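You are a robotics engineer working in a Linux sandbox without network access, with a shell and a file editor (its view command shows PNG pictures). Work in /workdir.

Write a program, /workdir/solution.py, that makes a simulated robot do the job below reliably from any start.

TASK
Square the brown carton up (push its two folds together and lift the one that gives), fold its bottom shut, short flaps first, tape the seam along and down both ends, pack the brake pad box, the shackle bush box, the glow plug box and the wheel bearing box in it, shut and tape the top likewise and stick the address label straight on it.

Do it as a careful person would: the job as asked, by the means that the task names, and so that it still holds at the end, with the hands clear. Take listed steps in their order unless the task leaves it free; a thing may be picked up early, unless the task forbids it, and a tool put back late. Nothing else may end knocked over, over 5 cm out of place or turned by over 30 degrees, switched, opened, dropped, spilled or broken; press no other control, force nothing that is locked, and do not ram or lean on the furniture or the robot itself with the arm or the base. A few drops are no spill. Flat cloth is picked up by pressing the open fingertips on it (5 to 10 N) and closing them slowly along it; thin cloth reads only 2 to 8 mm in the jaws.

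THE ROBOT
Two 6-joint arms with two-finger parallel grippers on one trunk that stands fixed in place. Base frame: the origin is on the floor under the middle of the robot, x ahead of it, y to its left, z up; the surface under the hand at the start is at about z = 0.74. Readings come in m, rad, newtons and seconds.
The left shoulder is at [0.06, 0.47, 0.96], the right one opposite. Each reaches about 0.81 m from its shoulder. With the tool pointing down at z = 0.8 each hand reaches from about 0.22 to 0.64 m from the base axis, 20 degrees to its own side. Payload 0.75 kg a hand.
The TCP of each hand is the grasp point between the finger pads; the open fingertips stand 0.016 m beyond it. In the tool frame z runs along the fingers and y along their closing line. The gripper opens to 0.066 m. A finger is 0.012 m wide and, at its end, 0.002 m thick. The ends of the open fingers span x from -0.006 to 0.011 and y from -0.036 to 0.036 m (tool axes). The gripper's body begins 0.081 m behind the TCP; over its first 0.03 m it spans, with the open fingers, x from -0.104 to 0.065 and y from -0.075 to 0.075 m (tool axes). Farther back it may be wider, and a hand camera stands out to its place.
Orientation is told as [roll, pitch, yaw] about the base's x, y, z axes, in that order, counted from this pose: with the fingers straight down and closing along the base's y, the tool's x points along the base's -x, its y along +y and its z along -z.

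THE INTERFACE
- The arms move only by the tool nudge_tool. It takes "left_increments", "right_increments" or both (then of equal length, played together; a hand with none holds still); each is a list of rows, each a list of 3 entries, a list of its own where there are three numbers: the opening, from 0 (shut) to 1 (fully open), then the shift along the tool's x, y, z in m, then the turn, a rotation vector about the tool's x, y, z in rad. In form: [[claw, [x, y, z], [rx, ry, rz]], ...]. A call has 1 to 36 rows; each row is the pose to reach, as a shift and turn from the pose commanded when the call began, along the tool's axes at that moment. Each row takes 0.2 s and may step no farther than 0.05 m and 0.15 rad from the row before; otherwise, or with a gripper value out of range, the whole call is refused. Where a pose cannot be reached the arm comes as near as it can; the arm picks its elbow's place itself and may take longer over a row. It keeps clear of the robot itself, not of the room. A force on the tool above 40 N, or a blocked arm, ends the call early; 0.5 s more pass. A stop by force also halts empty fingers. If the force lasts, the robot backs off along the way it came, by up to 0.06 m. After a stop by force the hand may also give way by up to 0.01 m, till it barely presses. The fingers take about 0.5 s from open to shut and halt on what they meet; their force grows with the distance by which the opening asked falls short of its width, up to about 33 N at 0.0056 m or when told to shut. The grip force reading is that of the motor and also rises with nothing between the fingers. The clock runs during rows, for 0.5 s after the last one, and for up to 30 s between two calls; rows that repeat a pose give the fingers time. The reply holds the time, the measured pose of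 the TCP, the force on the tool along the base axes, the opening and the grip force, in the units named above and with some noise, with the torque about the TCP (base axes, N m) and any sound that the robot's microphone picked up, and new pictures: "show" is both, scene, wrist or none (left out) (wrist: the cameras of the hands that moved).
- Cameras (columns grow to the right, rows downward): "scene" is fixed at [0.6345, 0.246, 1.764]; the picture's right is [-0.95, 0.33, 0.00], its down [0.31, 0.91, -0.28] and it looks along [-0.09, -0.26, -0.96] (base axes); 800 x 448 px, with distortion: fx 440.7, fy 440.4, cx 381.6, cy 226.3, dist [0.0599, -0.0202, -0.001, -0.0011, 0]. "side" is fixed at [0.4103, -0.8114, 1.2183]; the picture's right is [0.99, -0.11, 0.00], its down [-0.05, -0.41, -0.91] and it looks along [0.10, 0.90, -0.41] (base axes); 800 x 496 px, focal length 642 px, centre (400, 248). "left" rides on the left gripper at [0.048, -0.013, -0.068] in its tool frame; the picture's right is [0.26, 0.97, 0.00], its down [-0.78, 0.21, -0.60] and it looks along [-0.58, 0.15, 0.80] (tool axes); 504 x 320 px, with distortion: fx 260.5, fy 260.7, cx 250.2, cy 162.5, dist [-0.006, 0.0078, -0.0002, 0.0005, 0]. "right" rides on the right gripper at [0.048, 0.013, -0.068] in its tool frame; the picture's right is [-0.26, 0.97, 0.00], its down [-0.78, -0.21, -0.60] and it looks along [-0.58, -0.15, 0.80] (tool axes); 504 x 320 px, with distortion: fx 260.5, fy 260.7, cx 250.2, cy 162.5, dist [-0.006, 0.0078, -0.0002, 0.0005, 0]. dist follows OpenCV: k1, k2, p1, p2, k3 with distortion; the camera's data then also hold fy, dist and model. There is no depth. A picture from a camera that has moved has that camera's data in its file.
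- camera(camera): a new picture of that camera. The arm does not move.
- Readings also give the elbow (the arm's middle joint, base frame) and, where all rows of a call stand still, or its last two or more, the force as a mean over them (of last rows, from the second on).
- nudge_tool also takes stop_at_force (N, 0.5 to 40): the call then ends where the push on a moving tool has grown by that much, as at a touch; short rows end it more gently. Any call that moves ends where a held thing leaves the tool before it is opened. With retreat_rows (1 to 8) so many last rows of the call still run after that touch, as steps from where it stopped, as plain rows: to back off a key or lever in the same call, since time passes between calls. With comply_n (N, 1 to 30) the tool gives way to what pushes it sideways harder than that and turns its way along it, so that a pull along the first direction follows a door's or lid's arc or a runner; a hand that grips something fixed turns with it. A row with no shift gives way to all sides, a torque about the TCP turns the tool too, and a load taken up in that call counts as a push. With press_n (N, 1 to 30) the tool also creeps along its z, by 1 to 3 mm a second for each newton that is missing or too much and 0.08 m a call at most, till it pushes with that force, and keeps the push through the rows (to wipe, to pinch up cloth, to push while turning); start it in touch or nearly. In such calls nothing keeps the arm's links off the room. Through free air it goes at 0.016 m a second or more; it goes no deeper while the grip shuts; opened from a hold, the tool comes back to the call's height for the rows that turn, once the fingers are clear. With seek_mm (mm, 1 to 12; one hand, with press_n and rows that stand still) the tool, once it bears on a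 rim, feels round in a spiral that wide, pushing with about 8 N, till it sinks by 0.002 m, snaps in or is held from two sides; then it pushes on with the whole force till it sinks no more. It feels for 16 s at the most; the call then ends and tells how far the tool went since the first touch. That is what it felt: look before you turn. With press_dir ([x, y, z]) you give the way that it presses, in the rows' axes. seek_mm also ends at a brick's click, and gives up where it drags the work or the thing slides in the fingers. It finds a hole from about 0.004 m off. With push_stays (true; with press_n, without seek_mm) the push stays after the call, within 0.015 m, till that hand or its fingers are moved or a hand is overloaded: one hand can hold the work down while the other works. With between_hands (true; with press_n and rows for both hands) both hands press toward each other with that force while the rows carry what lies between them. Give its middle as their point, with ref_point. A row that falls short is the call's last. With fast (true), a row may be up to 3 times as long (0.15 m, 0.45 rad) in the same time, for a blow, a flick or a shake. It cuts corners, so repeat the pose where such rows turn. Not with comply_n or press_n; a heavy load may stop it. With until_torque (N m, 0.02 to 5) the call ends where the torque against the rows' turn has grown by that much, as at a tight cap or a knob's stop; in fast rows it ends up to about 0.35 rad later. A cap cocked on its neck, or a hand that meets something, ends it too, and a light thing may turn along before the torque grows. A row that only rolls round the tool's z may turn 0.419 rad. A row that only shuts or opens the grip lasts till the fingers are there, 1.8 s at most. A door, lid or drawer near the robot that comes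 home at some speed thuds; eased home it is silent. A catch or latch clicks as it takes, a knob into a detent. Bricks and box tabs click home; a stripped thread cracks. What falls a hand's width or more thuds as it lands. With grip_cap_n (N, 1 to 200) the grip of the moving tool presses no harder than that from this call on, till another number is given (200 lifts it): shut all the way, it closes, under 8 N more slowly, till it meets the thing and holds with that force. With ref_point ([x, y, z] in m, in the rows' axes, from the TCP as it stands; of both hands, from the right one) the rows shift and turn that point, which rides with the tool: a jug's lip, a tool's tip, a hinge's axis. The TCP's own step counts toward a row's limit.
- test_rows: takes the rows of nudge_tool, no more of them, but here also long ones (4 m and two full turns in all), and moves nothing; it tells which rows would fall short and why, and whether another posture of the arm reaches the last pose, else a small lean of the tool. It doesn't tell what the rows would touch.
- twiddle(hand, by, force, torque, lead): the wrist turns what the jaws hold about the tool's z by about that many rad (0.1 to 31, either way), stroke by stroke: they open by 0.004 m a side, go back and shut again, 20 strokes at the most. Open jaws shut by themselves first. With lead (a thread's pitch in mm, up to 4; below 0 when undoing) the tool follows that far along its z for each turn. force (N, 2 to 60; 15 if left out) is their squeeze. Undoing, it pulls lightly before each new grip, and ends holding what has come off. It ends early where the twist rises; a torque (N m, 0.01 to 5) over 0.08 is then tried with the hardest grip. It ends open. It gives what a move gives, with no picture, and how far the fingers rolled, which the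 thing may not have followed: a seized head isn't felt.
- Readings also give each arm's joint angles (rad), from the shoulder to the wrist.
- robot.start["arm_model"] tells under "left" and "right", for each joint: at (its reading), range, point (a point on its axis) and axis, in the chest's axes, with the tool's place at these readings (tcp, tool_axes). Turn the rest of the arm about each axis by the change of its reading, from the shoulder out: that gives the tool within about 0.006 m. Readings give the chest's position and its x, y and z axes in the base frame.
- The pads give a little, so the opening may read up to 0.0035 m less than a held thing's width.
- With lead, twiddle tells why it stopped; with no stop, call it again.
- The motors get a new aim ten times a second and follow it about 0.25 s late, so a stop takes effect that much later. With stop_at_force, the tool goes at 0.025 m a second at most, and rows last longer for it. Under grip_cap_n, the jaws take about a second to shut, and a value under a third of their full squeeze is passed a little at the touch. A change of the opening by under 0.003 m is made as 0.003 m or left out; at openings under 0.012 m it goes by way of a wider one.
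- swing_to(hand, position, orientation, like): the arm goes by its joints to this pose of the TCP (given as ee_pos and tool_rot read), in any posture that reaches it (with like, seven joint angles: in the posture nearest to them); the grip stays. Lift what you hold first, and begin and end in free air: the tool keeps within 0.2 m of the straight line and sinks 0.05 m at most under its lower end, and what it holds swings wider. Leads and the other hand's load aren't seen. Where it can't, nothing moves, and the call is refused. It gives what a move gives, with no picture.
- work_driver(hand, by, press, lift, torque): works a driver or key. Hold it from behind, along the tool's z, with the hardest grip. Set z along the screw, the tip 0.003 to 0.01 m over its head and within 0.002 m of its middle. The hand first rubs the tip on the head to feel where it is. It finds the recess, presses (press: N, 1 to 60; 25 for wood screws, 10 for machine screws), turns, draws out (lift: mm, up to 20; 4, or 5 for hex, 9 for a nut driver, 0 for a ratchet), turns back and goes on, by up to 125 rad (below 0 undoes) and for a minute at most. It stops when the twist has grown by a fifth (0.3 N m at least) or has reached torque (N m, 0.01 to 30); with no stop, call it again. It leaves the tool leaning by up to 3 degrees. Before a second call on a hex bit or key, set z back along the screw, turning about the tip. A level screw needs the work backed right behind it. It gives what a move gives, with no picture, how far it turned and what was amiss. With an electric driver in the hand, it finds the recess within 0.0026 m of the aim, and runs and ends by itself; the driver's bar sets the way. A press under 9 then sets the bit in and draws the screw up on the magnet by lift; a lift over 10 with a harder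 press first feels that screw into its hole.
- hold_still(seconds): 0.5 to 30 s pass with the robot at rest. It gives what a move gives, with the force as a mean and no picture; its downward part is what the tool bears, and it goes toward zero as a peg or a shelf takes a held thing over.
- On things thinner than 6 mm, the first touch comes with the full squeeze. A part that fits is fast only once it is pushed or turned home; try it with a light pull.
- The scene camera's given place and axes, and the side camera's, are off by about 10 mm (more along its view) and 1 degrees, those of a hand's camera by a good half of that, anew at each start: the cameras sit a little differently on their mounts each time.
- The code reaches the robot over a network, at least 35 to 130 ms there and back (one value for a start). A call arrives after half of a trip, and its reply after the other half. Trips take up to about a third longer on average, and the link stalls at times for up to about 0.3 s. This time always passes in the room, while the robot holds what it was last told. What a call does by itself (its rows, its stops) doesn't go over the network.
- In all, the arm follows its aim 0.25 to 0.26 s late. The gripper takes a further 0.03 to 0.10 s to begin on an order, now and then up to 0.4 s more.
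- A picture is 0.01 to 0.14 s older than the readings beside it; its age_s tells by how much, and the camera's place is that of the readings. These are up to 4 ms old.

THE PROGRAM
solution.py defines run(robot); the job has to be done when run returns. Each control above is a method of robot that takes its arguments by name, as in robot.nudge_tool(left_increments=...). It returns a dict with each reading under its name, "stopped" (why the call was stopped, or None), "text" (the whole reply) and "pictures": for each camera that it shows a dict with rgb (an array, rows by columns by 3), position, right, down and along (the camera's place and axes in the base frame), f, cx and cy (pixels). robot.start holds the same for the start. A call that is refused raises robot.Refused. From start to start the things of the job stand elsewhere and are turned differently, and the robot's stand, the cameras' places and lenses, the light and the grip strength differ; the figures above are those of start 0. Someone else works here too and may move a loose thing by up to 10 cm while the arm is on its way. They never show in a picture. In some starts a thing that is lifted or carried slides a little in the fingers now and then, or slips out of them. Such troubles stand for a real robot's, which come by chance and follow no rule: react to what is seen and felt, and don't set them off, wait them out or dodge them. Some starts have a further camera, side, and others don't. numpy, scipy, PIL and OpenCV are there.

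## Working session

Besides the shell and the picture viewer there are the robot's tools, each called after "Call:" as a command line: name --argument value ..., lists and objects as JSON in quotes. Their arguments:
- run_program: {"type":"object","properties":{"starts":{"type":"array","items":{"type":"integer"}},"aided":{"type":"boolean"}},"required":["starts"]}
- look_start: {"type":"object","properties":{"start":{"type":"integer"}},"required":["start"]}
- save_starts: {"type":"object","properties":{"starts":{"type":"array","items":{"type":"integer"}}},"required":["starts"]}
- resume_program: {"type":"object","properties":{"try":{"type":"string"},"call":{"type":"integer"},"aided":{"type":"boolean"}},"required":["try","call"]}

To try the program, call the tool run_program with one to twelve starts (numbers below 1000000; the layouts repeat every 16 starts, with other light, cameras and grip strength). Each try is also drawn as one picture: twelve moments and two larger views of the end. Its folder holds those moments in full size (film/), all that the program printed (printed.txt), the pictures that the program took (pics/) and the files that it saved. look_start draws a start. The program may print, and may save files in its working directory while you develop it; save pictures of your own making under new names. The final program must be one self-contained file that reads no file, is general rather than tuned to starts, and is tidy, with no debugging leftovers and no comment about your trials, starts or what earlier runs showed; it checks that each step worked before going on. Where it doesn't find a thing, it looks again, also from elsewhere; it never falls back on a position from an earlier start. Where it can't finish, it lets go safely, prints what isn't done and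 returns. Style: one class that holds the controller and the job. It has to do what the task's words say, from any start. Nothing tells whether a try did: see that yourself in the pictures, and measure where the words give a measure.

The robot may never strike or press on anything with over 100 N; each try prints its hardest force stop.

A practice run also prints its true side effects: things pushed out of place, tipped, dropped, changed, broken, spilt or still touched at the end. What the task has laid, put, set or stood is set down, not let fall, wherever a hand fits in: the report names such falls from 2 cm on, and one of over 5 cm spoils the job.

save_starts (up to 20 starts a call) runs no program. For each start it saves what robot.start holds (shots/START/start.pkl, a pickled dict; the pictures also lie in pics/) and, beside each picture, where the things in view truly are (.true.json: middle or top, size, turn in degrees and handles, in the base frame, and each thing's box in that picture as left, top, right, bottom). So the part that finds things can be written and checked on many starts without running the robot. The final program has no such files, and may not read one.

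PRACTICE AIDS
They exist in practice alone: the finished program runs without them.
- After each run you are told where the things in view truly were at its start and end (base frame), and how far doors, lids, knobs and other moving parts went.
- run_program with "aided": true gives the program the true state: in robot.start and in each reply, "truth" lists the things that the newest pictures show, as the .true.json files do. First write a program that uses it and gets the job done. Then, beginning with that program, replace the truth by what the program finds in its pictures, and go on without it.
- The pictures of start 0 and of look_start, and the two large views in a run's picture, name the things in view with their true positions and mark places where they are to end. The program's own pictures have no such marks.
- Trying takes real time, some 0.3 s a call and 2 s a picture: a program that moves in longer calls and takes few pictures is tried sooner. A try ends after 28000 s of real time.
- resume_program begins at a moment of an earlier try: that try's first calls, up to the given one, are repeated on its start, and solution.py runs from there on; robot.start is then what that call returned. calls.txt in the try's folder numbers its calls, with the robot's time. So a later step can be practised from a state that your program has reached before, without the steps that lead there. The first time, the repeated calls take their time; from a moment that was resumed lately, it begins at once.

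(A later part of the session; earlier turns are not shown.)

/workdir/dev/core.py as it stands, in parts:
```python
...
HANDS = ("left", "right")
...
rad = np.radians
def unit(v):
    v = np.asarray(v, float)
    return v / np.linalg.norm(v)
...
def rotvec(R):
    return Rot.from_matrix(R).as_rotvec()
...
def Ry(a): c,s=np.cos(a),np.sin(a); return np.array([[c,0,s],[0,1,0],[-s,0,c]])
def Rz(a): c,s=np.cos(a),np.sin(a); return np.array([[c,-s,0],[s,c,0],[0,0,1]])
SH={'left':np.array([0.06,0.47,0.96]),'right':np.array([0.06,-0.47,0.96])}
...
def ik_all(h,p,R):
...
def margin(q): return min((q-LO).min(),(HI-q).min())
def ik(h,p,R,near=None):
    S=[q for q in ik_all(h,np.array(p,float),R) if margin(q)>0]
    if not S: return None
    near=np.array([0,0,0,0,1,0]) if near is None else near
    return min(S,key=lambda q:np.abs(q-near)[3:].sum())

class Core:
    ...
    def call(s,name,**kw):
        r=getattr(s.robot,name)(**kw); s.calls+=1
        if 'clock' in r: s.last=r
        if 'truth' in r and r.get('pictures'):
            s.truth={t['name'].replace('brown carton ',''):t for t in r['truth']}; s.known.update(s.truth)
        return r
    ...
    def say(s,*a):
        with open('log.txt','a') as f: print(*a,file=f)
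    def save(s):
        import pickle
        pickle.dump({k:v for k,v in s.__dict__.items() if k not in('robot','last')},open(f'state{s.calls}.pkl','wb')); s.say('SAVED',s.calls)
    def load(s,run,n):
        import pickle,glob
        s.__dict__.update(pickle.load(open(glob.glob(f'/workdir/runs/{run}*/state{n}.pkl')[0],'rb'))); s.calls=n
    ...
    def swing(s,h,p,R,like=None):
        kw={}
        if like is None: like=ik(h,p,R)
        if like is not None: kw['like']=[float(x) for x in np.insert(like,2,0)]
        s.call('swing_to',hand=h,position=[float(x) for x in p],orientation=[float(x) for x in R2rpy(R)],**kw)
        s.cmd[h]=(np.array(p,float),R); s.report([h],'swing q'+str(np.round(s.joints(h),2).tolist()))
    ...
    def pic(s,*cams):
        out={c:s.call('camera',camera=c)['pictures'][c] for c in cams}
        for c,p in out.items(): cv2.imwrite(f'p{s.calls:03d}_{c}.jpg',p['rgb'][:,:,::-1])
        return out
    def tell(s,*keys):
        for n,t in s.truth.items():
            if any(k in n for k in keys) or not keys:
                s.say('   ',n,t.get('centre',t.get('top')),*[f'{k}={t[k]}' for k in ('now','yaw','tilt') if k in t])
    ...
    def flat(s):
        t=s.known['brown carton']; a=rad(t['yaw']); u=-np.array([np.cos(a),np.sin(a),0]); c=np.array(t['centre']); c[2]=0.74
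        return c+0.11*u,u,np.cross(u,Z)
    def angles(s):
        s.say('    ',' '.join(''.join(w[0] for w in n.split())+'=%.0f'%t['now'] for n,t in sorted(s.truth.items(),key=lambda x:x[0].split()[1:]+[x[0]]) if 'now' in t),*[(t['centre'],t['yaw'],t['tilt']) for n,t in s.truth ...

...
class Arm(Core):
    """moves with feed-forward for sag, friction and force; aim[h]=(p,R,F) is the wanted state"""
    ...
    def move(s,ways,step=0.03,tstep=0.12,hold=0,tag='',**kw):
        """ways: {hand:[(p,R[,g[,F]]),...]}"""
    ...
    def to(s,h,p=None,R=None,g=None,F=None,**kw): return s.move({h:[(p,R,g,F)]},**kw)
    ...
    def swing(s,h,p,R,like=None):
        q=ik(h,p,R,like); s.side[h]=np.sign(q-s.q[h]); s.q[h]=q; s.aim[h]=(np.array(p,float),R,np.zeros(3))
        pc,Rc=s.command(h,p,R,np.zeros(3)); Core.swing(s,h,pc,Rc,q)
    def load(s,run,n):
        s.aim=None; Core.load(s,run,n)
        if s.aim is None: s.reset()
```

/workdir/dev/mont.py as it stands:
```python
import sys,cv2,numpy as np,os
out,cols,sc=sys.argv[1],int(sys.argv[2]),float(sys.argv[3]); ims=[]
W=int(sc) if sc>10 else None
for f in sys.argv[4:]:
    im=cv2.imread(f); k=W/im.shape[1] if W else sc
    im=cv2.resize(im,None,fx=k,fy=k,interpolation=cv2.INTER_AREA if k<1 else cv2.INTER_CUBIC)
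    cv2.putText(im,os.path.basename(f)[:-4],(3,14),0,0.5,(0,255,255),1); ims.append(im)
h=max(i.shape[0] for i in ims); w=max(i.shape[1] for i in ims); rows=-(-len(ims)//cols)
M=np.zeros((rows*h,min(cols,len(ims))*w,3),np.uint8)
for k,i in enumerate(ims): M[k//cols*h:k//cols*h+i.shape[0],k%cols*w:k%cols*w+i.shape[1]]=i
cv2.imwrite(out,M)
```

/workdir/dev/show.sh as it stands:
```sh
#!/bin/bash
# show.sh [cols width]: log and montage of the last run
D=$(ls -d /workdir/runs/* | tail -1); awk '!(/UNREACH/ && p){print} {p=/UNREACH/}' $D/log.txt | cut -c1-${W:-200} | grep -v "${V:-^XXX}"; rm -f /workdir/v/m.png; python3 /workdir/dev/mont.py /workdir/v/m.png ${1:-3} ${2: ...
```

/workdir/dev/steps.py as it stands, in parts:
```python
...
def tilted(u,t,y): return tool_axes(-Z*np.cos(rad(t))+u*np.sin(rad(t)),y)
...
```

```bash
cd /workdir; cat >> dev/steps.py <<'EOF'

def diamond2(b,u0,v0,look,top=148,wait=8,goal=(0.44,-0.065)):
    T=np.array([0.0095,0,0.016]); l0,r0=b.l0,b.r0
    def do(*w,step=0.012,**k): b.move({'left':[x[0] for x in w],'right':[x[1] for x in w]},step=step,hold=1,**k)
    B0=r0+0.15*u0; B0[2]=0.74; span=(l0-B0)@u0; B1=np.array([*goal,0.74]); a0=np.arctan2(u0[0],u0[1])
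    def at(th,ps,tl,tr,F,k,out=0,dn=0):
        u=np.array([np.sin(a0*(1-k)),np.cos(a0*(1-k)),0]); v=np.cross(u,Z); B=B0+(B1-B0)*k
        t=rad(th-ps); ps=rad(ps)
        l=B+span*(u*np.cos(ps)+Z*np.sin(ps))+(l0[2]-0.74)*Z+out*u; r=B+0.15*(-u*np.cos(t)+Z*(np.sin(t)-0.045))-out*u
        RL=tilted(u,-tl,-v); RR=tilted(u,tr,v); d=unit(l-r)
        return (l-RL@T,RL,0,-F*d-dn*Z),(r-RR@T,RR,0,F*d)
    do(at(58,0,20,-3,2,0,dn=3),at(70,6,22,-2,2,0.05),at(85,18,24,0,2,0.15),at(100,30,27,2,2,0.3)); look()
    do(at(115,42,30,8,2,0.5),at(135,58,34,20,2,0.75)); look()
    do(at(top,68,38,28,2,0.9)); look()
    b.call('hold_still',seconds=wait)
    do(at(130,66,38,24,0,1),at(110,65,38,20,0,1),at(96,66,38,15,0,1)); look()
    do(at(92,74,38,12,0,1),at(91,82,38,10,0,1),at(90,86,38,10,0,1)); look()
    do(at(90,86,38,10,0,1,0.02)); look(); b.save()
def wall_pose(h,c,M,tau,half=0.077,F=0,g=1.0):
    """M: columns (closing line, wall normal to the left, lean direction)"""
    s=1 if h=='left' else -1; n=s*M[:,1]; w=M[:,2]; t=rad(tau)
    z=-n*np.cos(t)-w*np.sin(t); x=w*np.cos(t)-n*np.sin(t); R=np.column_stack([x,np.cross(z,x),z])
    T=np.array([0.00475,0,0.016])
    return c+n*(half+0.00475*abs(np.sin(t)))-R@T,R,g,-F*n
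EOF
cat > /tmp/t.py <<'EOF'
import sys; sys.path.insert(0,'/workdir/dev')
from steps import *
np.set_printoptions(precision=2,suppress=True,linewidth=160)
for path in ([(0.85,-70,45),(0.92,-70,45),(0.92,-25,45),(0.92,20,45),(0.866,20,45)],[(0.85,-45,40),(0.92,-45,20),(0.92,-45,0),(0.92,0,0),(0.92,45,0),(0.92,90,0),(0.92,135,0),(0.9,135,-20),(0.8,135,-40)]):
  for h in HANDS:
    q=None
    for z,a,t in path:
        p,R,g,F=wall_pose(h,np.array([0.42,-0.14,z]),Ry(rad(a)),t); q=ik(h,p,R,q); print(h,z,a,t,q,None if q is None else round(margin(q),2),round(np.linalg.norm(p-0.1997*R[:,2]-SH[h]),3))
EOF
python3 /tmp/t.py
cat > solution.py <<'EOF'
import sys; sys.path.insert(0,'/workdir/dev')
from steps import *
def run(robot):
    b=Arm(robot); b.load('047',7); LF,u,v=b.flat()
    def look(*c): b.pic(*(c or ('side',))); b.angles()
    diamond2(b,u,v,look)
EOF
```

```text
left 0.85 -70 45 [ 1.04  0.75  1.73  0.34 -0.69  1.61] 0.47 0.438
left 0.92 -70 45 [ 1.04  0.58  1.74  0.42 -0.55  1.51] 0.64 0.434
left 0.92 -25 45 [0.9  0.55 1.47 0.68 0.34 1.73] 0.68 0.487
left 0.92 20 45 [0.74 0.83 0.94 0.86 1.14 2.17] 0.39 0.565
left 0.866 20 45 [0.74 0.89 1.   0.91 1.06 2.06] 0.33 0.557
right 0.85 -70 45 [ 0.4   0.48  2.5   2.71  1.19 -1.25] 0.35 0.246
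right 0.92 -70 45 [ 0.4   0.19  2.53  2.64  0.94 -1.11] 0.42 0.239
right 0.92 -25 45 [0.31 0.09 2.2  1.32 0.65 0.66] 0.9 0.326
right 0.92 20 45 [0.22 0.38 1.75 0.89 1.29 1.56] 0.85 0.433
right 0.866 20 45 [0.22 0.48 1.79 0.92 1.2  1.44] 0.74 0.424
left 0.85 -45 40 [ 0.94  0.68  1.67 -0.28 -0.32  2.45] 0.54 0.448
left 0.92 -45 20 [ 0.81  0.63  1.66 -0.9  -0.65  2.98] 0.08 0.451
left 0.92 -45 0 [ 0.72  0.83  1.49 -1.04 -1.06  3.04] 0.01 0.484
left 0.92 0 0 [ 0.72  0.82  1.5  -1.03 -1.07 -2.47] 0.4 0.482
left 0.92 45 0 [ 0.73  0.81  1.51 -1.02 -1.07 -1.69] 0.41 0.479
left 0.92 90 0 [ 0.73  0.8   1.52 -1.02 -1.06 -0.9 ] 0.42 0.478
left 0.92 135 0 [ 0.73  0.8   1.52 -1.03 -1.06 -0.1 ] 0.42 0.479
left 0.9 135 -20 [ 0.83  0.66  1.67 -0.84 -0.66 -0.22] 0.56 0.449
left 0.8 135 -40 [ 0.96  0.79  1.65 -0.18 -0.4  -0.78] 0.43 0.454
right 0.85 -45 40 [ 0.3   0.35  2.39  2.19  0.83 -0.55] 0.72 0.277
right 0.92 -45 20 [ 0.15  0.34  2.25  1.78  1.15 -0.25] 0.86 0.315
right 0.92 -45 0 [ 0.1   0.59  2.03  1.66  1.52 -0.27] 0.64 0.368
right 0.92 0 0 [0.1  0.58 2.05 1.66 1.52 0.51] 0.64 0.365
right 0.92 45 0 [0.1  0.57 2.06 1.66 1.52 1.29] 0.65 0.361
right 0.92 90 0 [0.1  0.56 2.07 1.66 1.52 2.08] 0.66 0.359
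right 0.92 135 0 [0.1  0.55 2.06 1.66 1.52 2.88] 0.18 0.36
right 0.9 135 -20 [0.16 0.37 2.27 1.82 1.16 2.83] 0.23 0.309
right 0.8 135 -40 [0.33 0.52 2.38 2.32 0.92 2.43] 0.63 0.28
```

Call:
resume_program --try "047_start12" --call 7 --aided true

```text
start 12: the program ran to its end; ended at 37 s after 13 calls; force stops 0; side effects: none; picture: runs/050_start12/film.png
truly, at the start (base frame, m): brown carton middle [0.455, -0.025, 0.742], turned -90.0 degrees; brake pad box middle [0.33, 0.177, 0.759], turned -94.0 degrees; brown carton inside top [0.41, -0.025, 0.818], turned -90.0 degrees; shackle bush box middle [0.678, 0.224, 0.76], turned 68.0 degrees; glow plug box middle [0.415, 0.177, 0.752], turned -91.0 degrees; wheel bearing box middle [0.542, 0.268, 0.751], turned 94.0 degrees; address label middle [0.39, 0.317, 0.815], turned -90.0 degrees; brown carton front bottom flap middle [0.366, -0.025, 0.742], turned to 0.0 degrees (shut 90.0, open 0.0); brown carton left bottom flap middle [0.37, 0.01, 0.748], turned to 0.0 degrees (shut 90.0, open 0.0); brown carton back bottom flap middle [0.366, -0.175, 0.751], turned to 0.0 degrees (shut 90.0, open 0.0); brown carton left wall middle [0.455, 0.01, 0.748], turned to 2.0 degrees (shut 90.0, open 0.0); brown carton back wall middle [0.455, -0.175, 0.751], turned to 178.0 degrees (shut 90.0, open 0.0); brown carton right bottom flap middle [0.37, -0.21, 0.744], turned to -0.0 degrees (shut 90.0, open 0.0); brown carton right wall middle [0.455, -0.21, 0.744], turned to 2.0 degrees (shut 90.0, open 0.0); brown carton left top flap middle [0.54, 0.01, 0.748], turned to 0.0 degrees (shut 90.0, open 0.0); brown carton front top flap middle [0.544, -0.025, 0.742], turned to 0.0 degrees (shut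 90.0, open 0.0)
truly, at the end (base frame, m): brown carton middle [0.44, -0.032, 0.853], turned 88.0 degrees; brake pad box middle [0.33, 0.177, 0.759], turned -94.0 degrees; shackle bush box middle [0.678, 0.224, 0.76], turned 68.0 degrees; glow plug box middle [0.415, 0.177, 0.752], turned -91.0 degrees; wheel bearing box middle [0.542, 0.268, 0.751], turned 94.0 degrees; address label middle [0.39, 0.317, 0.815], turned -90.0 degrees; brown carton left wall middle [0.437, -0.114, 0.965], turned to 92.6 degrees (shut 90.0, open 0.0); brown carton back wall middle [0.434, -0.186, 0.853], turned to 87.4 degrees (shut 90.0, open 0.0); brown carton left bottom flap middle [0.352, -0.111, 0.965], turned to 0.0 degrees (shut 90.0, open 0.0); brown carton left top flap middle [0.522, -0.118, 0.965], turned to -0.0 degrees (shut 90.0, open 0.0); brown carton back top flap middle [0.523, -0.19, 0.853], turned to -0.0 degrees (shut 90.0, open 0.0); red tape gun middle [0.46, -0.386, 0.769], turned 0.0 degrees; brown carton right wall middle [0.437, -0.104, 0.742], turned to 92.6 degrees (shut 90.0, open 0.0); brown carton back bottom flap middle [0.345, -0.182, 0.853], turned to 0.0 degrees (shut 90.0, open 0.0); brown carton front bottom flap middle [0.351, -0.029, 0.853], turned to 0.0 degrees (shut 90.0, open 0.0); brown carton front top flap middle [0.529, -0.036, 0.853], turned to 0.1 degrees (shut 90.0, open 0.0)
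truly, parts that move: brown carton front bottom flap turns from 90 (shut) to 0 (open) degrees: 0 at the start, 0 to 0 on the way, 0 at the end; brown carton left bottom flap turns from 90 (shut) to 0 (open) degrees: 0 at the start, 0 to 0 on the way, 0 at the end; brown carton back bottom flap turns from 90 (shut) to 0 (open) degrees: 0 at the start, 0 to 0 on the way, 0 at the end; brown carton left wall turns from 90 (shut) to 0 (open) degrees: 2 at the start, 2 to 135 on the way, 92.6 at the end; brown carton back wall turns from 90 (shut) to 0 (open) degrees: 178 at the start, 45 to 178 on the way, 87.4 at the end; brown carton right bottom flap turns from 90 (shut) to 0 (open) degrees: -0 at the start, -0 to -0 on the way, -0 at the end; brown carton right wall turns from 90 (shut) to 0 (open) degrees: 2 at the start, 2 to 135 on the way, 92.6 at the end; brown carton left top flap turns from 90 (shut) to 0 (open) degrees: 0 at the start, 0 to 0 on the way, -0 at the end
```

```bash
cd /workdir; bash dev/show.sh 3 520
```

```text
8 t17  l:[0.451,0.098,0.865] e[0,1,-1] F[0,1,-4] o0.000 r:[0.454,-0.177,0.888] e[2,1,-2] F[-4,-7,0] o0.000
     bbf=0 lbf=0 rbf=-0 btf=-0 ltf=-0 rtf=-0 bw=80 lw=100 rw=100 ([0.454, -0.013, 0.799], -91.0, 32)
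10 t20  l:[0.444,0.054,0.942] e[0,0,-1] F[2,0,-3] o0.000 r:[0.443,-0.129,0.889] e[-1,2,-2] F[7,4,-2] o0.000
     bbf=0 lbf=0 rbf=-0 btf=-0 ltf=-0 rtf=-0 bw=46 lw=134 rw=134 ([0.447, -0.015, 0.839], -91.0, 63)
12 t21  l:[0.452,0.041,0.962] e[10,10,1] F[-4,12,3] o0.000 r:[0.449,-0.13,0.882] e[7,-16,-9] F[4,-4,-6] o0.000
     bbf=0 lbf=0 rbf=-0 btf=-0 ltf=-0 rtf=-0 bw=45 lw=135 rw=135 ([0.454, -0.011, 0.852], -95.0, 73)
15 t33  l:[0.44,0.046,0.959] e[0,1,2] F[-6,5,1] o0.000 r:[0.441,-0.208,0.818] e[1,0,-4] F[1,1,3] o0.000
     bbf=0 fbf=0 lbf=0 btf=-0 ltf=-0 rtf=0 bw=109 lw=71 rw=71 ([0.442, -0.005, 0.847], -94.0, 71)
17 t36  l:[0.442,-0.029,0.978] e[2,2,1] F[-6,9,-1] o0.000 r:[0.442,-0.23,0.754] e[2,-3,-4] F[0,0,2] o0.000
     bbf=0 lbf=0 btf=-0 ftf=0 ltf=-0 rtf=1 bw=88 lw=92 rw=92 ([0.44, -0.032, 0.853], 88.0, 92)
19 t37  l:[0.44,-0.01,0.976] e[0,1,-1] F[8,-7,2] o0.000 r:[0.44,-0.245,0.754] e[0,2,-4] F[4,3,-3] o0.000
     bbf=0 fbf=0 lbf=0 btf=-0 ltf=-0 bw=87 lw=93 rw=93 ([0.44, -0.032, 0.853], 88.0, 93)
SAVED 20
```

View /workdir/v/m.png

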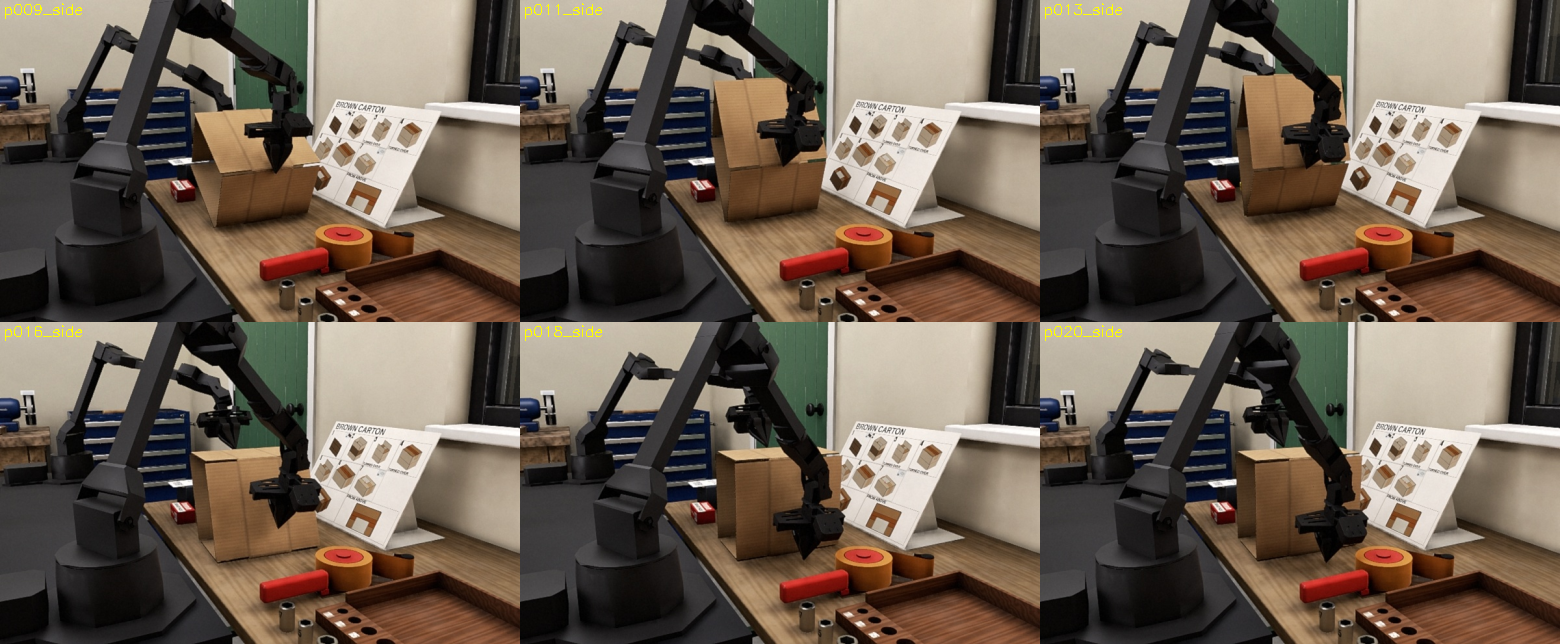

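```bash
cd /workdir; cat >> dev/core.py <<'EOF'

def dense(way,step=0.02,tstep=0.08):
    out=[way[0][:2]]
    for a,b in zip(way[:-1],way[1:]):
        rv=rotvec(b[1]@a[1].T); n=max(1,int(np.linalg.norm(b[0]-a[0])/step)+1,int(np.linalg.norm(rv)/tstep)+1)
        out+=[(a[0]+(b[0]-a[0])*i/n,Rot.from_rotvec(rv*i/n).as_matrix()@a[1]) for i in range(1,n+1)]
    return out
def branches(h,way):
    """(score, q0, margin, least wrist bend, biggest step) of each wrist posture along the way"""
    P=dense(way); out=[]
    for q0 in ik_all(h,*P[0]):
        q=q0; m=margin(q); bend=abs(q[4]); jump=0
        for p,R in P[1:]:
            S=ik_all(h,p,R)
            if not S: m=-9; break
            n=min(S,key=lambda x:np.abs(x-q).sum()); jump=max(jump,np.abs(n-q).max()); q=n; m=min(m,margin(q)); bend=min(bend,abs(q[4]))
        out.append((min(m,bend,0.5)-(jump>1),q0,m,bend,jump,q))
    return sorted(out,key=lambda x:-x[0])
EOF
python3 - <<'EOF'
import re
s=open('/workdir/dev/steps.py').read()
s=s[:s.index('def wall_pose')]+'''def wall_pose(h,c,M,tau,half=0.077,F=0,g=1.0,roll=1):
    """M: columns (closing line, wall normal to the left, lean direction); roll=1 camera on the lean side"""
    s=1 if h=='left' else -1; n=s*M[:,1]; w=M[:,2]; t=rad(tau)
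    z=-n*np.cos(t)-w*np.sin(t); x=roll*(w*np.cos(t)-n*np.sin(t)); R=np.column_stack([x,np.cross(z,x),z])
    T=np.array([0.00475,0,0.016])
    return c+n*(half+0.00475*abs(np.sin(t)))-R@T,R,g,-F*n
'''
open('/workdir/dev/steps.py','w').write(s)
EOF
cat > /tmp/t.py <<'EOF'
import sys; sys.path.insert(0,'/workdir/dev')
from steps import *
np.set_printoptions(precision=2,suppress=True,linewidth=160)
def f90(a,t): return [(0.85,a,t),(0.92,a,t),(0.92,a+30,t),(0.92,a+60,t),(0.92,a+90,t),(0.866,a+90,t)]
def f180(a,t): return [(0.845,a,t),(0.92,a,t/2),(0.92,a+30,0),(0.92,a+90,0),(0.92,a+150,0),(0.9,a+180,-t/2),(0.81,a+180,-t)]
for f,A,Ts in ((f90,(-60,-45),(15,25)),(f180,(-30,0,20),(30,38))):
 for a in A:
  for t in Ts:
   for h in HANDS:
    o=[]
    for roll in (1,-1):
        B=branches(h,[wall_pose(h,np.array([0.42,-0.12,z]),Ry(rad(az)),tt,roll=roll) for z,az,tt in f(a,t)])
        o.append(f'roll{roll}: '+('none' if not B else '%.2f m%.2f b%.2f j%.2f'%(B[0][0],*B[0][2:5])+str(B[0][1][3:])))
    print(f.__name__,a,t,h,*o)
EOF
python3 /tmp/t.py
```

```text
f90 -60 15 left roll1: 0.36 m0.36 b0.79 j0.11[ 2.4   0.94 -0.65] roll-1: 0.37 m0.37 b0.78 j0.11[-0.72 -0.93 -0.67]
f90 -60 15 right roll1: 0.50 m0.57 b1.21 j0.09[ 1.94  1.32 -0.77] roll-1: 0.45 m0.45 b1.20 j0.10[-1.19 -1.32 -0.78]
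f90 -60 25 left roll1: 0.37 m0.37 b0.56 j0.15[ 2.64  0.79 -0.8 ] roll-1: 0.37 m0.37 b0.54 j0.16[-0.47 -0.78 -0.81]
f90 -60 25 right roll1: 0.50 m0.62 b1.00 j0.11[ 2.14  1.2  -0.85] roll-1: 0.48 m0.48 b0.98 j0.12[-0.98 -1.2  -0.85]
f90 -45 15 left roll1: 0.32 m0.32 b0.79 j0.11[ 2.29  0.89 -0.32] roll-1: 0.32 m0.32 b0.78 j0.11[-0.83 -0.88 -0.32]
f90 -45 15 right roll1: 0.50 m0.53 b1.21 j0.09[ 1.86  1.27 -0.46] roll-1: 0.38 m0.38 b1.20 j0.10[-1.27 -1.26 -0.46]
f90 -45 25 left roll1: 0.30 m0.30 b0.56 j0.15[ 2.44  0.68 -0.39] roll-1: 0.29 m0.29 b0.54 j0.16[-0.69 -0.67 -0.4 ]
f90 -45 25 right roll1: 0.50 m0.55 b1.00 j0.11[ 2.    1.09 -0.49] roll-1: 0.36 m0.36 b0.98 j0.12[-1.13 -1.08 -0.48]
f180 -30 30 left roll1: 0.02 m0.02 b0.53 j0.08[-0.98 -0.53 -3.04] roll-1: 0.03 m0.03 b0.51 j0.08[ 2.15  0.51 -3.02]
f180 -30 30 right roll1: -1.07 m-0.07 b0.94 j6.24[ 1.85  0.94 -0.09] roll-1: -1.08 m-0.08 b0.92 j6.24[1.86 0.92 3.06]
f180 -30 38 left roll1: 0.14 m0.14 b0.33 j0.10[-1.07 -0.33 -2.91] roll-1: 0.16 m0.16 b0.31 j0.09[ 2.04  0.31 -2.88]
f180 -30 38 right roll1: -1.08 m-0.08 b0.75 j6.25[-1.26 -0.75  3.09] roll-1: -1.08 m-0.08 b0.74 j6.25[1.88 0.74 3.11]
f180 0 30 left roll1: 0.40 m0.40 b0.70 j0.11[-1.61 -0.7  -2.03] roll-1: 0.39 m0.39 b0.70 j0.11[ 1.5   0.7  -1.99]
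f180 0 30 right roll1: 0.34 m0.34 b1.01 j0.09[-1.72 -1.03 -2.43] roll-1: 0.50 m0.62 b1.01 j0.09[ 1.41  1.02 -2.4 ]
f180 0 38 left roll1: 0.42 m0.42 b0.64 j0.13[-1.91 -0.66 -1.73] roll-1: 0.42 m0.42 b0.64 j0.13[ 1.2   0.66 -1.68]
f180 0 38 right roll1: 0.34 m0.34 b0.89 j0.10[-1.87 -0.92 -2.26] roll-1: 0.50 m0.63 b0.90 j0.10[ 1.27  0.92 -2.23]
f180 20 30 left roll1: 0.30 m0.30 b0.91 j0.11[-1.76 -0.92 -1.6 ] roll-1: 0.30 m0.30 b0.91 j0.11[ 1.36  0.92 -1.56]
f180 20 30 right roll1: 0.34 m0.34 b1.17 j0.09[-1.89 -1.19 -2.  ] roll-1: 0.50 m0.54 b1.17 j0.09[ 1.25  1.19 -1.97]
f180 20 38 left roll1: 0.30 m0.30 b0.92 j0.13[-2.   -0.95 -1.37] roll-1: 0.30 m0.30 b0.92 j0.12[ 1.12  0.96 -1.33]
f180 20 38 right roll1: 0.34 m0.34 b1.12 j0.10[-2.04 -1.15 -1.86] roll-1: 0.50 m0.58 b1.12 j0.10[ 1.1   1.16 -1.83]
```

```bash
cd /workdir; cat >> dev/steps.py <<'EOF'
def start_way(b,h,way):
    q=branches(h,way)[0]
    if q[0]<0.1: b.say('  poor way',h,np.round(q[2:5],2))
    b.swing(h,way[0][0],way[0][1],like=q[1])
def flip90(b,c,yaw,goal,look,F=5):
    def at(h,c,az,half=0.077,F=F,yaw=0): return wall_pose(h,np.array(c),Rz(yaw)@Ry(rad(az)),25,half,F,roll=-1)
    g=np.array([*goal,0.92]); W={}
    for h in HANDS:
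        W[h]=[at(h,c+0.1*Z,-60,0.11,0,yaw),at(h,c,-60,0.11,0,yaw),at(h,c,-60,0.082,0,yaw),at(h,c,-60,yaw=yaw),
              at(h,c+0.02*Z,-60,yaw=yaw),at(h,g,-60),at(h,g,-15),at(h,g,30),at(h,[*goal,0.875],30),at(h,[*goal,0.862],30),at(h,[*goal,0.862],30,0.079,0),at(h,[*goal,0.866],30,0.11,0)]
        start_way(b,h,W[h])
    def do(i,j,**k): b.move({h:W[h][i:j] for h in HANDS},**k)
    do(1,3); do(3,4,step=0.005,hold=2); look(); do(4,6,step=0.015); look(); do(6,9,step=0.015,tstep=0.08); look(); do(9,12,step=0.008); look()
EOF
cat > solution.py <<'EOF'
import sys; sys.path.insert(0,'/workdir/dev')
from steps import *
def run(robot):
    b=Arm(robot); b.load('050',20)
    def look(*c): b.pic(*(c or ('side',))); b.angles()
    b.move({'left':[(b.aim['left'][0]+[0,0.06,0.03],None,1)],'right':[(b.aim['right'][0]+[0,-0.02,0.1],None,1),][:1]})
    b.to('right',b.aim['right'][0]+[0,-0.03,0.1])
    flip90(b,np.array([0.437,-0.109,0.852]),rad(-2),(0.42,-0.12),look); b.save()
EOF
```

```text
(no output)
```

Call:
resume_program --try "050_start12" --call 20 --aided true

```text
start 12: the program ran to its end; ended at 60 s after 13 calls; force stops 0; side effects: none; picture: runs/051_start12/film.png
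truly, at the start (base frame, m): brown carton middle [0.455, -0.025, 0.742], turned -90.0 degrees; brake pad box middle [0.33, 0.177, 0.759], turned -94.0 degrees; brown carton inside top [0.41, -0.025, 0.818], turned -90.0 degrees; shackle bush box middle [0.678, 0.224, 0.76], turned 68.0 degrees; glow plug box middle [0.415, 0.177, 0.752], turned -91.0 degrees; wheel bearing box middle [0.542, 0.268, 0.751], turned 94.0 degrees; address label middle [0.39, 0.317, 0.815], turned -90.0 degrees; brown carton front bottom flap middle [0.366, -0.025, 0.742], turned to 0.0 degrees (shut 90.0, open 0.0); brown carton left bottom flap middle [0.37, 0.01, 0.748], turned to 0.0 degrees (shut 90.0, open 0.0); brown carton back bottom flap middle [0.366, -0.175, 0.751], turned to 0.0 degrees (shut 90.0, open 0.0); brown carton left wall middle [0.455, 0.01, 0.748], turned to 2.0 degrees (shut 90.0, open 0.0); brown carton back wall middle [0.455, -0.175, 0.751], turned to 178.0 degrees (shut 90.0, open 0.0); brown carton right bottom flap middle [0.37, -0.21, 0.744], turned to -0.0 degrees (shut 90.0, open 0.0); brown carton right wall middle [0.455, -0.21, 0.744], turned to 2.0 degrees (shut 90.0, open 0.0); brown carton left top flap middle [0.54, 0.01, 0.748], turned to 0.0 degrees (shut 90.0, open 0.0); brown carton front top flap middle [0.544, -0.025, 0.742], turned to 0.0 degrees (shut 90.0, open 0.0)
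truly, at the end (base frame, m): brown carton middle [0.373, -0.032, 0.853], turned 86.0 degrees; brake pad box middle [0.33, 0.177, 0.759], turned -94.0 degrees; shackle bush box middle [0.678, 0.224, 0.76], turned 68.0 degrees; glow plug box middle [0.415, 0.177, 0.752], turned -91.0 degrees; wheel bearing box middle [0.542, 0.268, 0.751], turned 94.0 degrees; address label middle [0.39, 0.317, 0.815], turned -90.0 degrees; brown carton front top flap middle [0.461, -0.038, 0.853], turned to 0.2 degrees (shut 90.0, open 0.0); brown carton back top flap middle [0.45, -0.192, 0.853], turned to 0.2 degrees (shut 90.0, open 0.0); brown carton back wall middle [0.361, -0.185, 0.853], turned to 86.8 degrees (shut 90.0, open 0.0); brown carton front bottom flap middle [0.284, -0.026, 0.853], turned to 0.0 degrees (shut 90.0, open 0.0); brown carton left top flap middle [0.451, -0.121, 0.965], turned to 0.0 degrees (shut 90.0, open 0.0); brown carton left wall middle [0.367, -0.115, 0.965], turned to 93.2 degrees (shut 90.0, open 0.0); brown carton back bottom flap middle [0.273, -0.179, 0.853], turned to -0.0 degrees (shut 90.0, open 0.0); brown carton right top flap middle [0.452, -0.108, 0.742], turned to 1.0 degrees (shut 90.0, open 0.0); brown carton right wall middle [0.367, -0.102, 0.742], turned to 93.2 degrees (shut 90.0, open 0.0); red tape gun middle [0.46, -0.386, 0.769], turned 0.0 degrees
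truly, parts that move: brown carton front bottom flap turns from 90 (shut) to 0 (open) degrees: 0 at the start, 0 to 0 on the way, 0 at the end; brown carton left bottom flap turns from 90 (shut) to 0 (open) degrees: 0 at the start, 0 to 0 on the way, 0 at the end; brown carton back bottom flap turns from 90 (shut) to 0 (open) degrees: 0 at the start, 0 to 0 on the way, -0 at the end; brown carton left wall turns from 90 (shut) to 0 (open) degrees: 2 at the start, 2 to 135 on the way, 93.2 at the end; brown carton back wall turns from 90 (shut) to 0 (open) degrees: 178 at the start, 45 to 178 on the way, 86.8 at the end; brown carton right bottom flap turns from 90 (shut) to 0 (open) degrees: -0 at the start, -0 to -0 on the way, -0 at the end; brown carton right wall turns from 90 (shut) to 0 (open) degrees: 2 at the start, 2 to 135 on the way, 93.2 at the end; brown carton left top flap turns from 90 (shut) to 0 (open) degrees: 0 at the start, 0 to 0 on the way, 0 at the end
```

```bash
cd /workdir; bash dev/show.sh 4 400
```

```text
21 t38  l:[0.439,0.049,1.005] e[-1,0,-2] F[7,-5,1] o0.066 r:[0.442,-0.265,0.856] e[2,1,-2] F[0,-1,-3] o0.066
22 t40  r:[0.444,-0.296,0.954] e[4,0,-4] F[0,0,-3] o0.066
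23 t43 swing q[0.74,0.49,1.86,-0.83,-0.68,-0.5] l:[0.426,0.013,0.941] e[-5,-3,-16] F[5,-5,-3] o0.066
24 t47 swing q[0.2,0.17,2.33,-1.17,-1.04,-0.51] r:[0.422,-0.233,0.963] e[-1,0,5] F[2,2,2] o0.066
25 t48  l:[0.427,-0.014,0.856] e[-4,-1,-1] F[-4,4,3] o0.066 r:[0.423,-0.202,0.856] e[-1,3,-1] F[-3,-1,3] o0.066
26 t50  l:[0.428,-0.02,0.857] e[-3,-3,-1] F[-5,11,5] o0.066 r:[0.425,-0.198,0.856] e[0,2,-1] F[-4,-6,2] o0.066
     bbf=0 fbf=0 lbf=0 btf=-0 ftf=0 ltf=-0 bw=87 lw=93 rw=93 ([0.44, -0.04, 0.853], 89.0, 93)
28 t52  l:[0.409,-0.03,0.92] e[-1,-2,-6] F[4,0,-5] o0.066 r:[0.408,-0.21,0.924] e[-2,2,-1] F[4,-3,-4] o0.066
     bbf=0 fbf=0 lbf=0 btf=-0 ftf=0 ltf=-0 bw=89 lw=91 rw=91 ([0.422, -0.048, 0.915], -143.0, 88)
30 t57  l:[0.42,-0.033,0.886] e[-6,-5,1] F[1,3,2] o0.066 r:[0.421,-0.206,0.883] e[-5,5,-1] F[0,-3,2] o0.066
     bbf=-0 fbf=0 btf=0 ftf=0 ltf=0 rtf=1 bw=64 lw=116 rw=116 ([0.371, -0.041, 0.852], 84.0, 98)
32 t60  l:[0.426,0.004,0.875] e[0,0,-1] F[7,-6,-4] o0.066 r:[0.426,-0.245,0.874] e[0,0,-1] F[5,1,-4] o0.066
     bbf=-0 fbf=0 btf=0 ftf=0 ltf=0 rtf=1 bw=87 lw=93 rw=93 ([0.373, -0.032, 0.853], 86.0, 93)
SAVED 33
```

View /workdir/v/m.png

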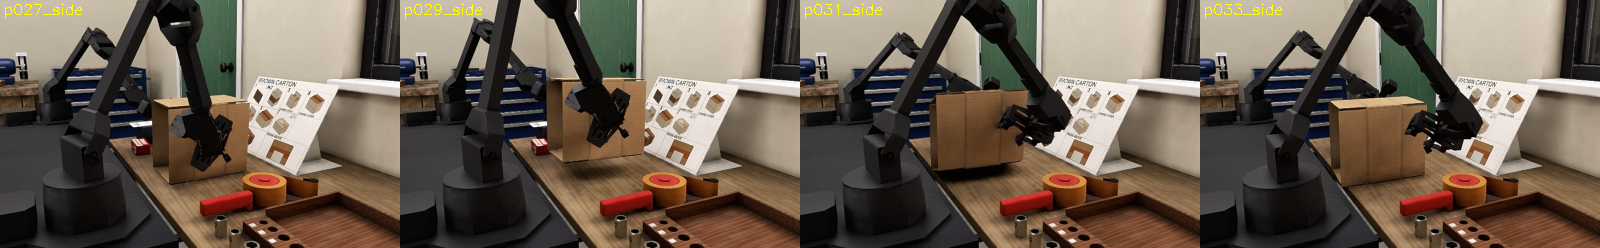

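```bash
cd /workdir; python3 - <<'EOF'
s=open('/workdir/dev/steps.py').read()
s=s.replace("""    def at(h,c,az,half=0.077,F=F,yaw=0): return wall_pose(h,np.array(c),Rz(yaw)@Ry(rad(az)),25,half,F,roll=-1)""",
"""    def at(h,c,az,half=0.077,F=F,yaw=0): return wall_pose(h,np.array(c),Rz(yaw)@Ry(rad(az if h=='right' else 0)),25,half,F,float(h=='right'),roll=-1)""")
s=s.replace("def flip90(b,c,yaw,goal,look,F=5)","def flip90(b,c,yaw,goal,look,F=7)")
open('/workdir/dev/steps.py','w').write(s)
EOF
sed -i "s/0.06,0.03\],None,1)/0.06,0.03],None,0)/" solution.py
```

```text
(no output)
```

Call:
resume_program --try "050_start12" --call 20 --aided true

```text
start 12: the program ran to its end; ended at 61 s after 13 calls; force stops 0; side effects: none; picture: runs/052_start12/film.png
truly, at the start (base frame, m): brown carton middle [0.455, -0.025, 0.742], turned -90.0 degrees; brake pad box middle [0.33, 0.177, 0.759], turned -94.0 degrees; brown carton inside top [0.41, -0.025, 0.818], turned -90.0 degrees; shackle bush box middle [0.678, 0.224, 0.76], turned 68.0 degrees; glow plug box middle [0.415, 0.177, 0.752], turned -91.0 degrees; wheel bearing box middle [0.542, 0.268, 0.751], turned 94.0 degrees; address label middle [0.39, 0.317, 0.815], turned -90.0 degrees; brown carton front bottom flap middle [0.366, -0.025, 0.742], turned to 0.0 degrees (shut 90.0, open 0.0); brown carton left bottom flap middle [0.37, 0.01, 0.748], turned to 0.0 degrees (shut 90.0, open 0.0); brown carton back bottom flap middle [0.366, -0.175, 0.751], turned to 0.0 degrees (shut 90.0, open 0.0); brown carton left wall middle [0.455, 0.01, 0.748], turned to 2.0 degrees (shut 90.0, open 0.0); brown carton back wall middle [0.455, -0.175, 0.751], turned to 178.0 degrees (shut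 90.0, open 0.0); brown carton right bottom flap middle [0.37, -0.21, 0.744], turned to -0.0 degrees (shut 90.0, open 0.0); brown carton right wall middle [0.455, -0.21, 0.744], turned to 2.0 degrees (shut 90.0, open 0.0); brown carton left top flap middle [0.54, 0.01, 0.748], turned to 0.0 degrees (shut 90.0, open 0.0); brown carton front top flap middle [0.544, -0.025, 0.742], turned to 0.0 degrees (shut 90.0, open 0.0)
truly, at the end (base frame, m): brown carton middle [0.415, -0.022, 0.853], turned 85.0 degrees; brake pad box middle [0.33, 0.177, 0.759], turned -94.0 degrees; shackle bush box middle [0.678, 0.224, 0.76], turned 68.0 degrees; glow plug box middle [0.415, 0.177, 0.752], turned -91.0 degrees; wheel bearing box middle [0.542, 0.268, 0.751], turned 94.0 degrees; address label middle [0.39, 0.317, 0.815], turned -90.0 degrees; brown carton back wall middle [0.4, -0.175, 0.853], turned to 86.5 degrees (shut 90.0, open 0.0); brown carton front top flap middle [0.503, -0.031, 0.853], turned to 0.1 degrees (shut 90.0, open 0.0); brown carton back top flap middle [0.489, -0.184, 0.853], turned to -0.0 degrees (shut 90.0, open 0.0); brown carton front bottom flap middle [0.326, -0.014, 0.853], turned to 0.0 degrees (shut 90.0, open 0.0); brown carton left wall middle [0.407, -0.105, 0.965], turned to 93.5 degrees (shut 90.0, open 0.0); brown carton back bottom flap middle [0.312, -0.167, 0.853], turned to -0.0 degrees (shut 90.0, open 0.0); brown carton left top flap middle [0.491, -0.113, 0.965], turned to 0.0 degrees (shut 90.0, open 0.0); brown carton right wall middle [0.408, -0.092, 0.742], turned to 93.5 degrees (shut 90.0, open 0.0); brown carton left bottom flap middle [0.322, -0.097, 0.965], turned to 0.0 degrees (shut 90.0, open 0.0); brown carton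 right top flap middle [0.493, -0.1, 0.742], turned to 0.6 degrees (shut 90.0, open 0.0)
truly, parts that move: brown carton front bottom flap turns from 90 (shut) to 0 (open) degrees: 0 at the start, 0 to 0 on the way, 0 at the end; brown carton left bottom flap turns from 90 (shut) to 0 (open) degrees: 0 at the start, 0 to 0 on the way, 0 at the end; brown carton back bottom flap turns from 90 (shut) to 0 (open) degrees: 0 at the start, 0 to 0 on the way, -0 at the end; brown carton left wall turns from 90 (shut) to 0 (open) degrees: 2 at the start, 2 to 129.1 on the way, 93.5 at the end; brown carton back wall turns from 90 (shut) to 0 (open) degrees: 178 at the start, 50.9 to 178 on the way, 86.5 at the end; brown carton right bottom flap turns from 90 (shut) to 0 (open) degrees: -0 at the start, -0 to -0 on the way, 0 at the end; brown carton right wall turns from 90 (shut) to 0 (open) degrees: 2 at the start, 2 to 129.1 on the way, 93.5 at the end; brown carton left top flap turns from 90 (shut) to 0 (open) degrees: 0 at the start, 0 to 0 on the way, 0 at the end
```

```bash
cd /workdir; bash dev/show.sh 4 400
```

```text
21 t38  l:[0.439,0.049,1.005] e[-1,1,-2] F[7,-5,1] o0.000 r:[0.442,-0.265,0.856] e[2,1,-2] F[0,-1,-3] o0.066
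22 t40  r:[0.444,-0.297,0.955] e[4,0,-3] F[0,0,-3] o0.066
23 t44 swing q[0.62,0.55,1.49,1.37,0.88,-1.84] l:[0.441,0.015,0.96] e[0,0,-3] F[2,-1,2] o0.000
24 t48 swing q[0.2,0.17,2.33,-1.17,-1.03,-0.51] r:[0.422,-0.234,0.963] e[-1,-1,6] F[0,1,3] o0.066
25 t49  l:[0.435,-0.014,0.861] e[-6,-2,-2] F[-4,4,2] o0.000 r:[0.423,-0.202,0.856] e[-1,3,-2] F[-3,-1,2] o0.066
26 t51  l:[0.436,-0.022,0.86] e[-4,-4,-3] F[-4,11,3] o0.000 r:[0.422,-0.196,0.856] e[-2,4,-1] F[-3,-8,2] o0.066
     bbf=0 fbf=0 lbf=0 rbf=0 btf=-0 ftf=0 ltf=-0 bw=86 lw=94 rw=94 ([0.442, -0.038, 0.853], 88.0, 94)
28 t53  l:[0.408,-0.04,0.931] e[-12,-11,0] F[5,-3,-3] o0.000 r:[0.4,-0.201,0.924] e[-10,11,-1] F[3,0,-4] o0.066
     bbf=0 fbf=0 lbf=0 rbf=0 btf=-0 ftf=0 ltf=-0 bw=62 lw=118 rw=118 ([0.422, -0.058, 0.852], 85.0, 90)
30 t58  l:[0.407,-0.04,0.889] e[-13,-11,3] F[0,2,3] o0.000 r:[0.419,-0.203,0.884] e[-7,9,-1] F[0,-2,1] o0.066
     bbf=0 fbf=0 lbf=0 rbf=0 btf=-0 ftf=0 ltf=0 bw=51 lw=129 rw=129 ([0.412, -0.046, 0.848], 85.0, 107)
32 t60  l:[0.419,0.004,0.876] e[-1,0,-1] F[6,-5,-4] o0.000 r:[0.425,-0.244,0.874] e[-1,0,-1] F[6,1,-2] o0.066
     bbf=-0 fbf=0 lbf=0 btf=-0 ftf=0 ltf=0 rtf=1 bw=86 lw=94 rw=94 ([0.415, -0.022, 0.853], 85.0, 94)
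SAVED 33
```

View /workdir/v/m.png

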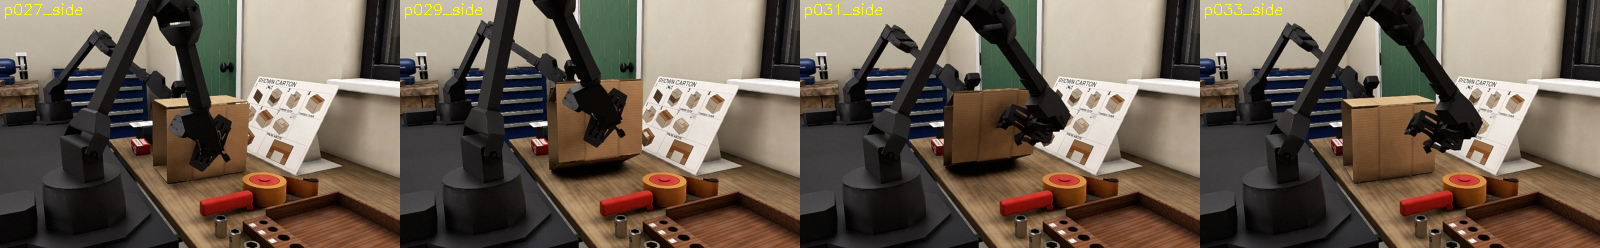

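```bash
cd /workdir; cat dev/fric.py | head -30; cat > solution.py <<'EOF'
import sys; sys.path.insert(0,'/workdir/dev')
from steps import *
def run(robot):
    b=Arm(robot); b.load('050',20)
    def look(*c): b.pic(*(c or ('side',))); b.angles(); b.tell('back wall')
    b.move({'left':[(b.aim['left'][0]+[0,0.06,0.03],None,0)],'right':[(b.aim['right'][0]+[0,-0.02,0.1],None,1),][:1]})
    b.to('right',b.aim['right'][0]+[0,-0.03,0.1])
    c=np.array([0.437,-0.109,0.852]); yaw=rad(-2)
    def at(h,c,az,half=0.077,F=5): return wall_pose(h,np.array(c),Rz(yaw)@Ry(rad(az if h=='right' else 0)),25,half,F,float(h=='right'),roll=-1)
    for h in HANDS: start_way(b,h,[at(h,c+0.1*Z,-60,0.11,0),at(h,c,-60,0.11,0),at(h,c+0.07*Z,30)])
    def do(*a,**k): b.move({h:[at(h,*a)] for h in HANDS},**k)
    do(c,-60,0.11,0); do(c,-60,0.082,0); do(c,-60,step=0.005,hold=2); look('side','left','right'); b.save()
    for z in (0.01,0.02,0.04,0.06):
        do(c+z*Z,-60,step=0.005); look()
    for az in (-50,-40,-20,0):
        do(c+0.06*Z,az,tstep=0.05); look()
EOF
```

```text
import sys; sys.path.insert(0,'/workdir/dev')
from core import *; from plot import *; import pickle
from scipy.optimize import least_squares
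ims=[]
def grav(h,q):
    def U(q):
        p,R,e,w=fk(h,q,True); return 9.81*(0.9*e[2]+0.6*w[2]+0.9*(w+0.07*R[:,2])[2])
    return np.array([(U(q+1e-5*np.eye(6)[i])-U(q))/1e-5 for i in range(6)])
np.set_printoptions(suppress=True,linewidth=160)
for run in ('031_start3','031_start21'):
    D=pickle.load(open(f'/workdir/runs/{run}/cal.pkl','rb'))
    for h in HANDS:
        qm=np.array([q6(d[3][h+'_joint angles']) for d in D]); qm=np.array([ik(h,np.array(d[3][h+'_ee_pos']),rpy2R(d[3][h+'_tool_rot']),near=q) for d,q in zip(D,qm)])
        p0,R0=D[0][0][h]; G=np.array([grav(h,q) for q in qm]); dq=np.diff(qm,axis=0,prepend=qm[:1])*1000
        S=np.where(abs(dq)>4,np.sign(dq),0)
        def cmds(x):
            dR=Rot.from_rotvec(x[3:6]).as_matrix()@DOWN@R0.T
            return np.array([ik(h,p0+x[:3]+dR@(d[1][h][0]-p0),dR@d[1][h][1],near=q) for d,q in zip(D,qm)])
        def res(x,show=False):
            e=(cmds(x)-qm)*1000; out=[]
            for j in range(6):
                A=np.c_[S[:,j],S[:,j]*abs(G[:,j]),G[:,j]][S[:,j]!=0]; y=e[S[:,j]!=0,j]; c=np.linalg.lstsq(A,y,rcond=1e-3)[0]; out.append((y-A@c)/(1,1,1,3,2,3)[j])
                if show: print('  ',j,np.round(c,2),round((y-A@c).std(),1))
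            return np.concatenate(out)
        r=least_squares(res,np.zeros(6),loss='soft_l1',f_scale=2,x_scale=0.01); print(run,h,np.round(r.x[:6]*1000,1)); res(r.x,True)
        qc=cmds(r.x); e=(qc-qm)*1000
        for j in range(6): ims.append(scatter(G[:,j] if j in(1,2,3,4) else qm[:,j],e[:,j],np.where(abs(dq[:,j])<4,2,dq[:,j]>0),f'{h[0]}{j}'))
sheet(ims,6)
```

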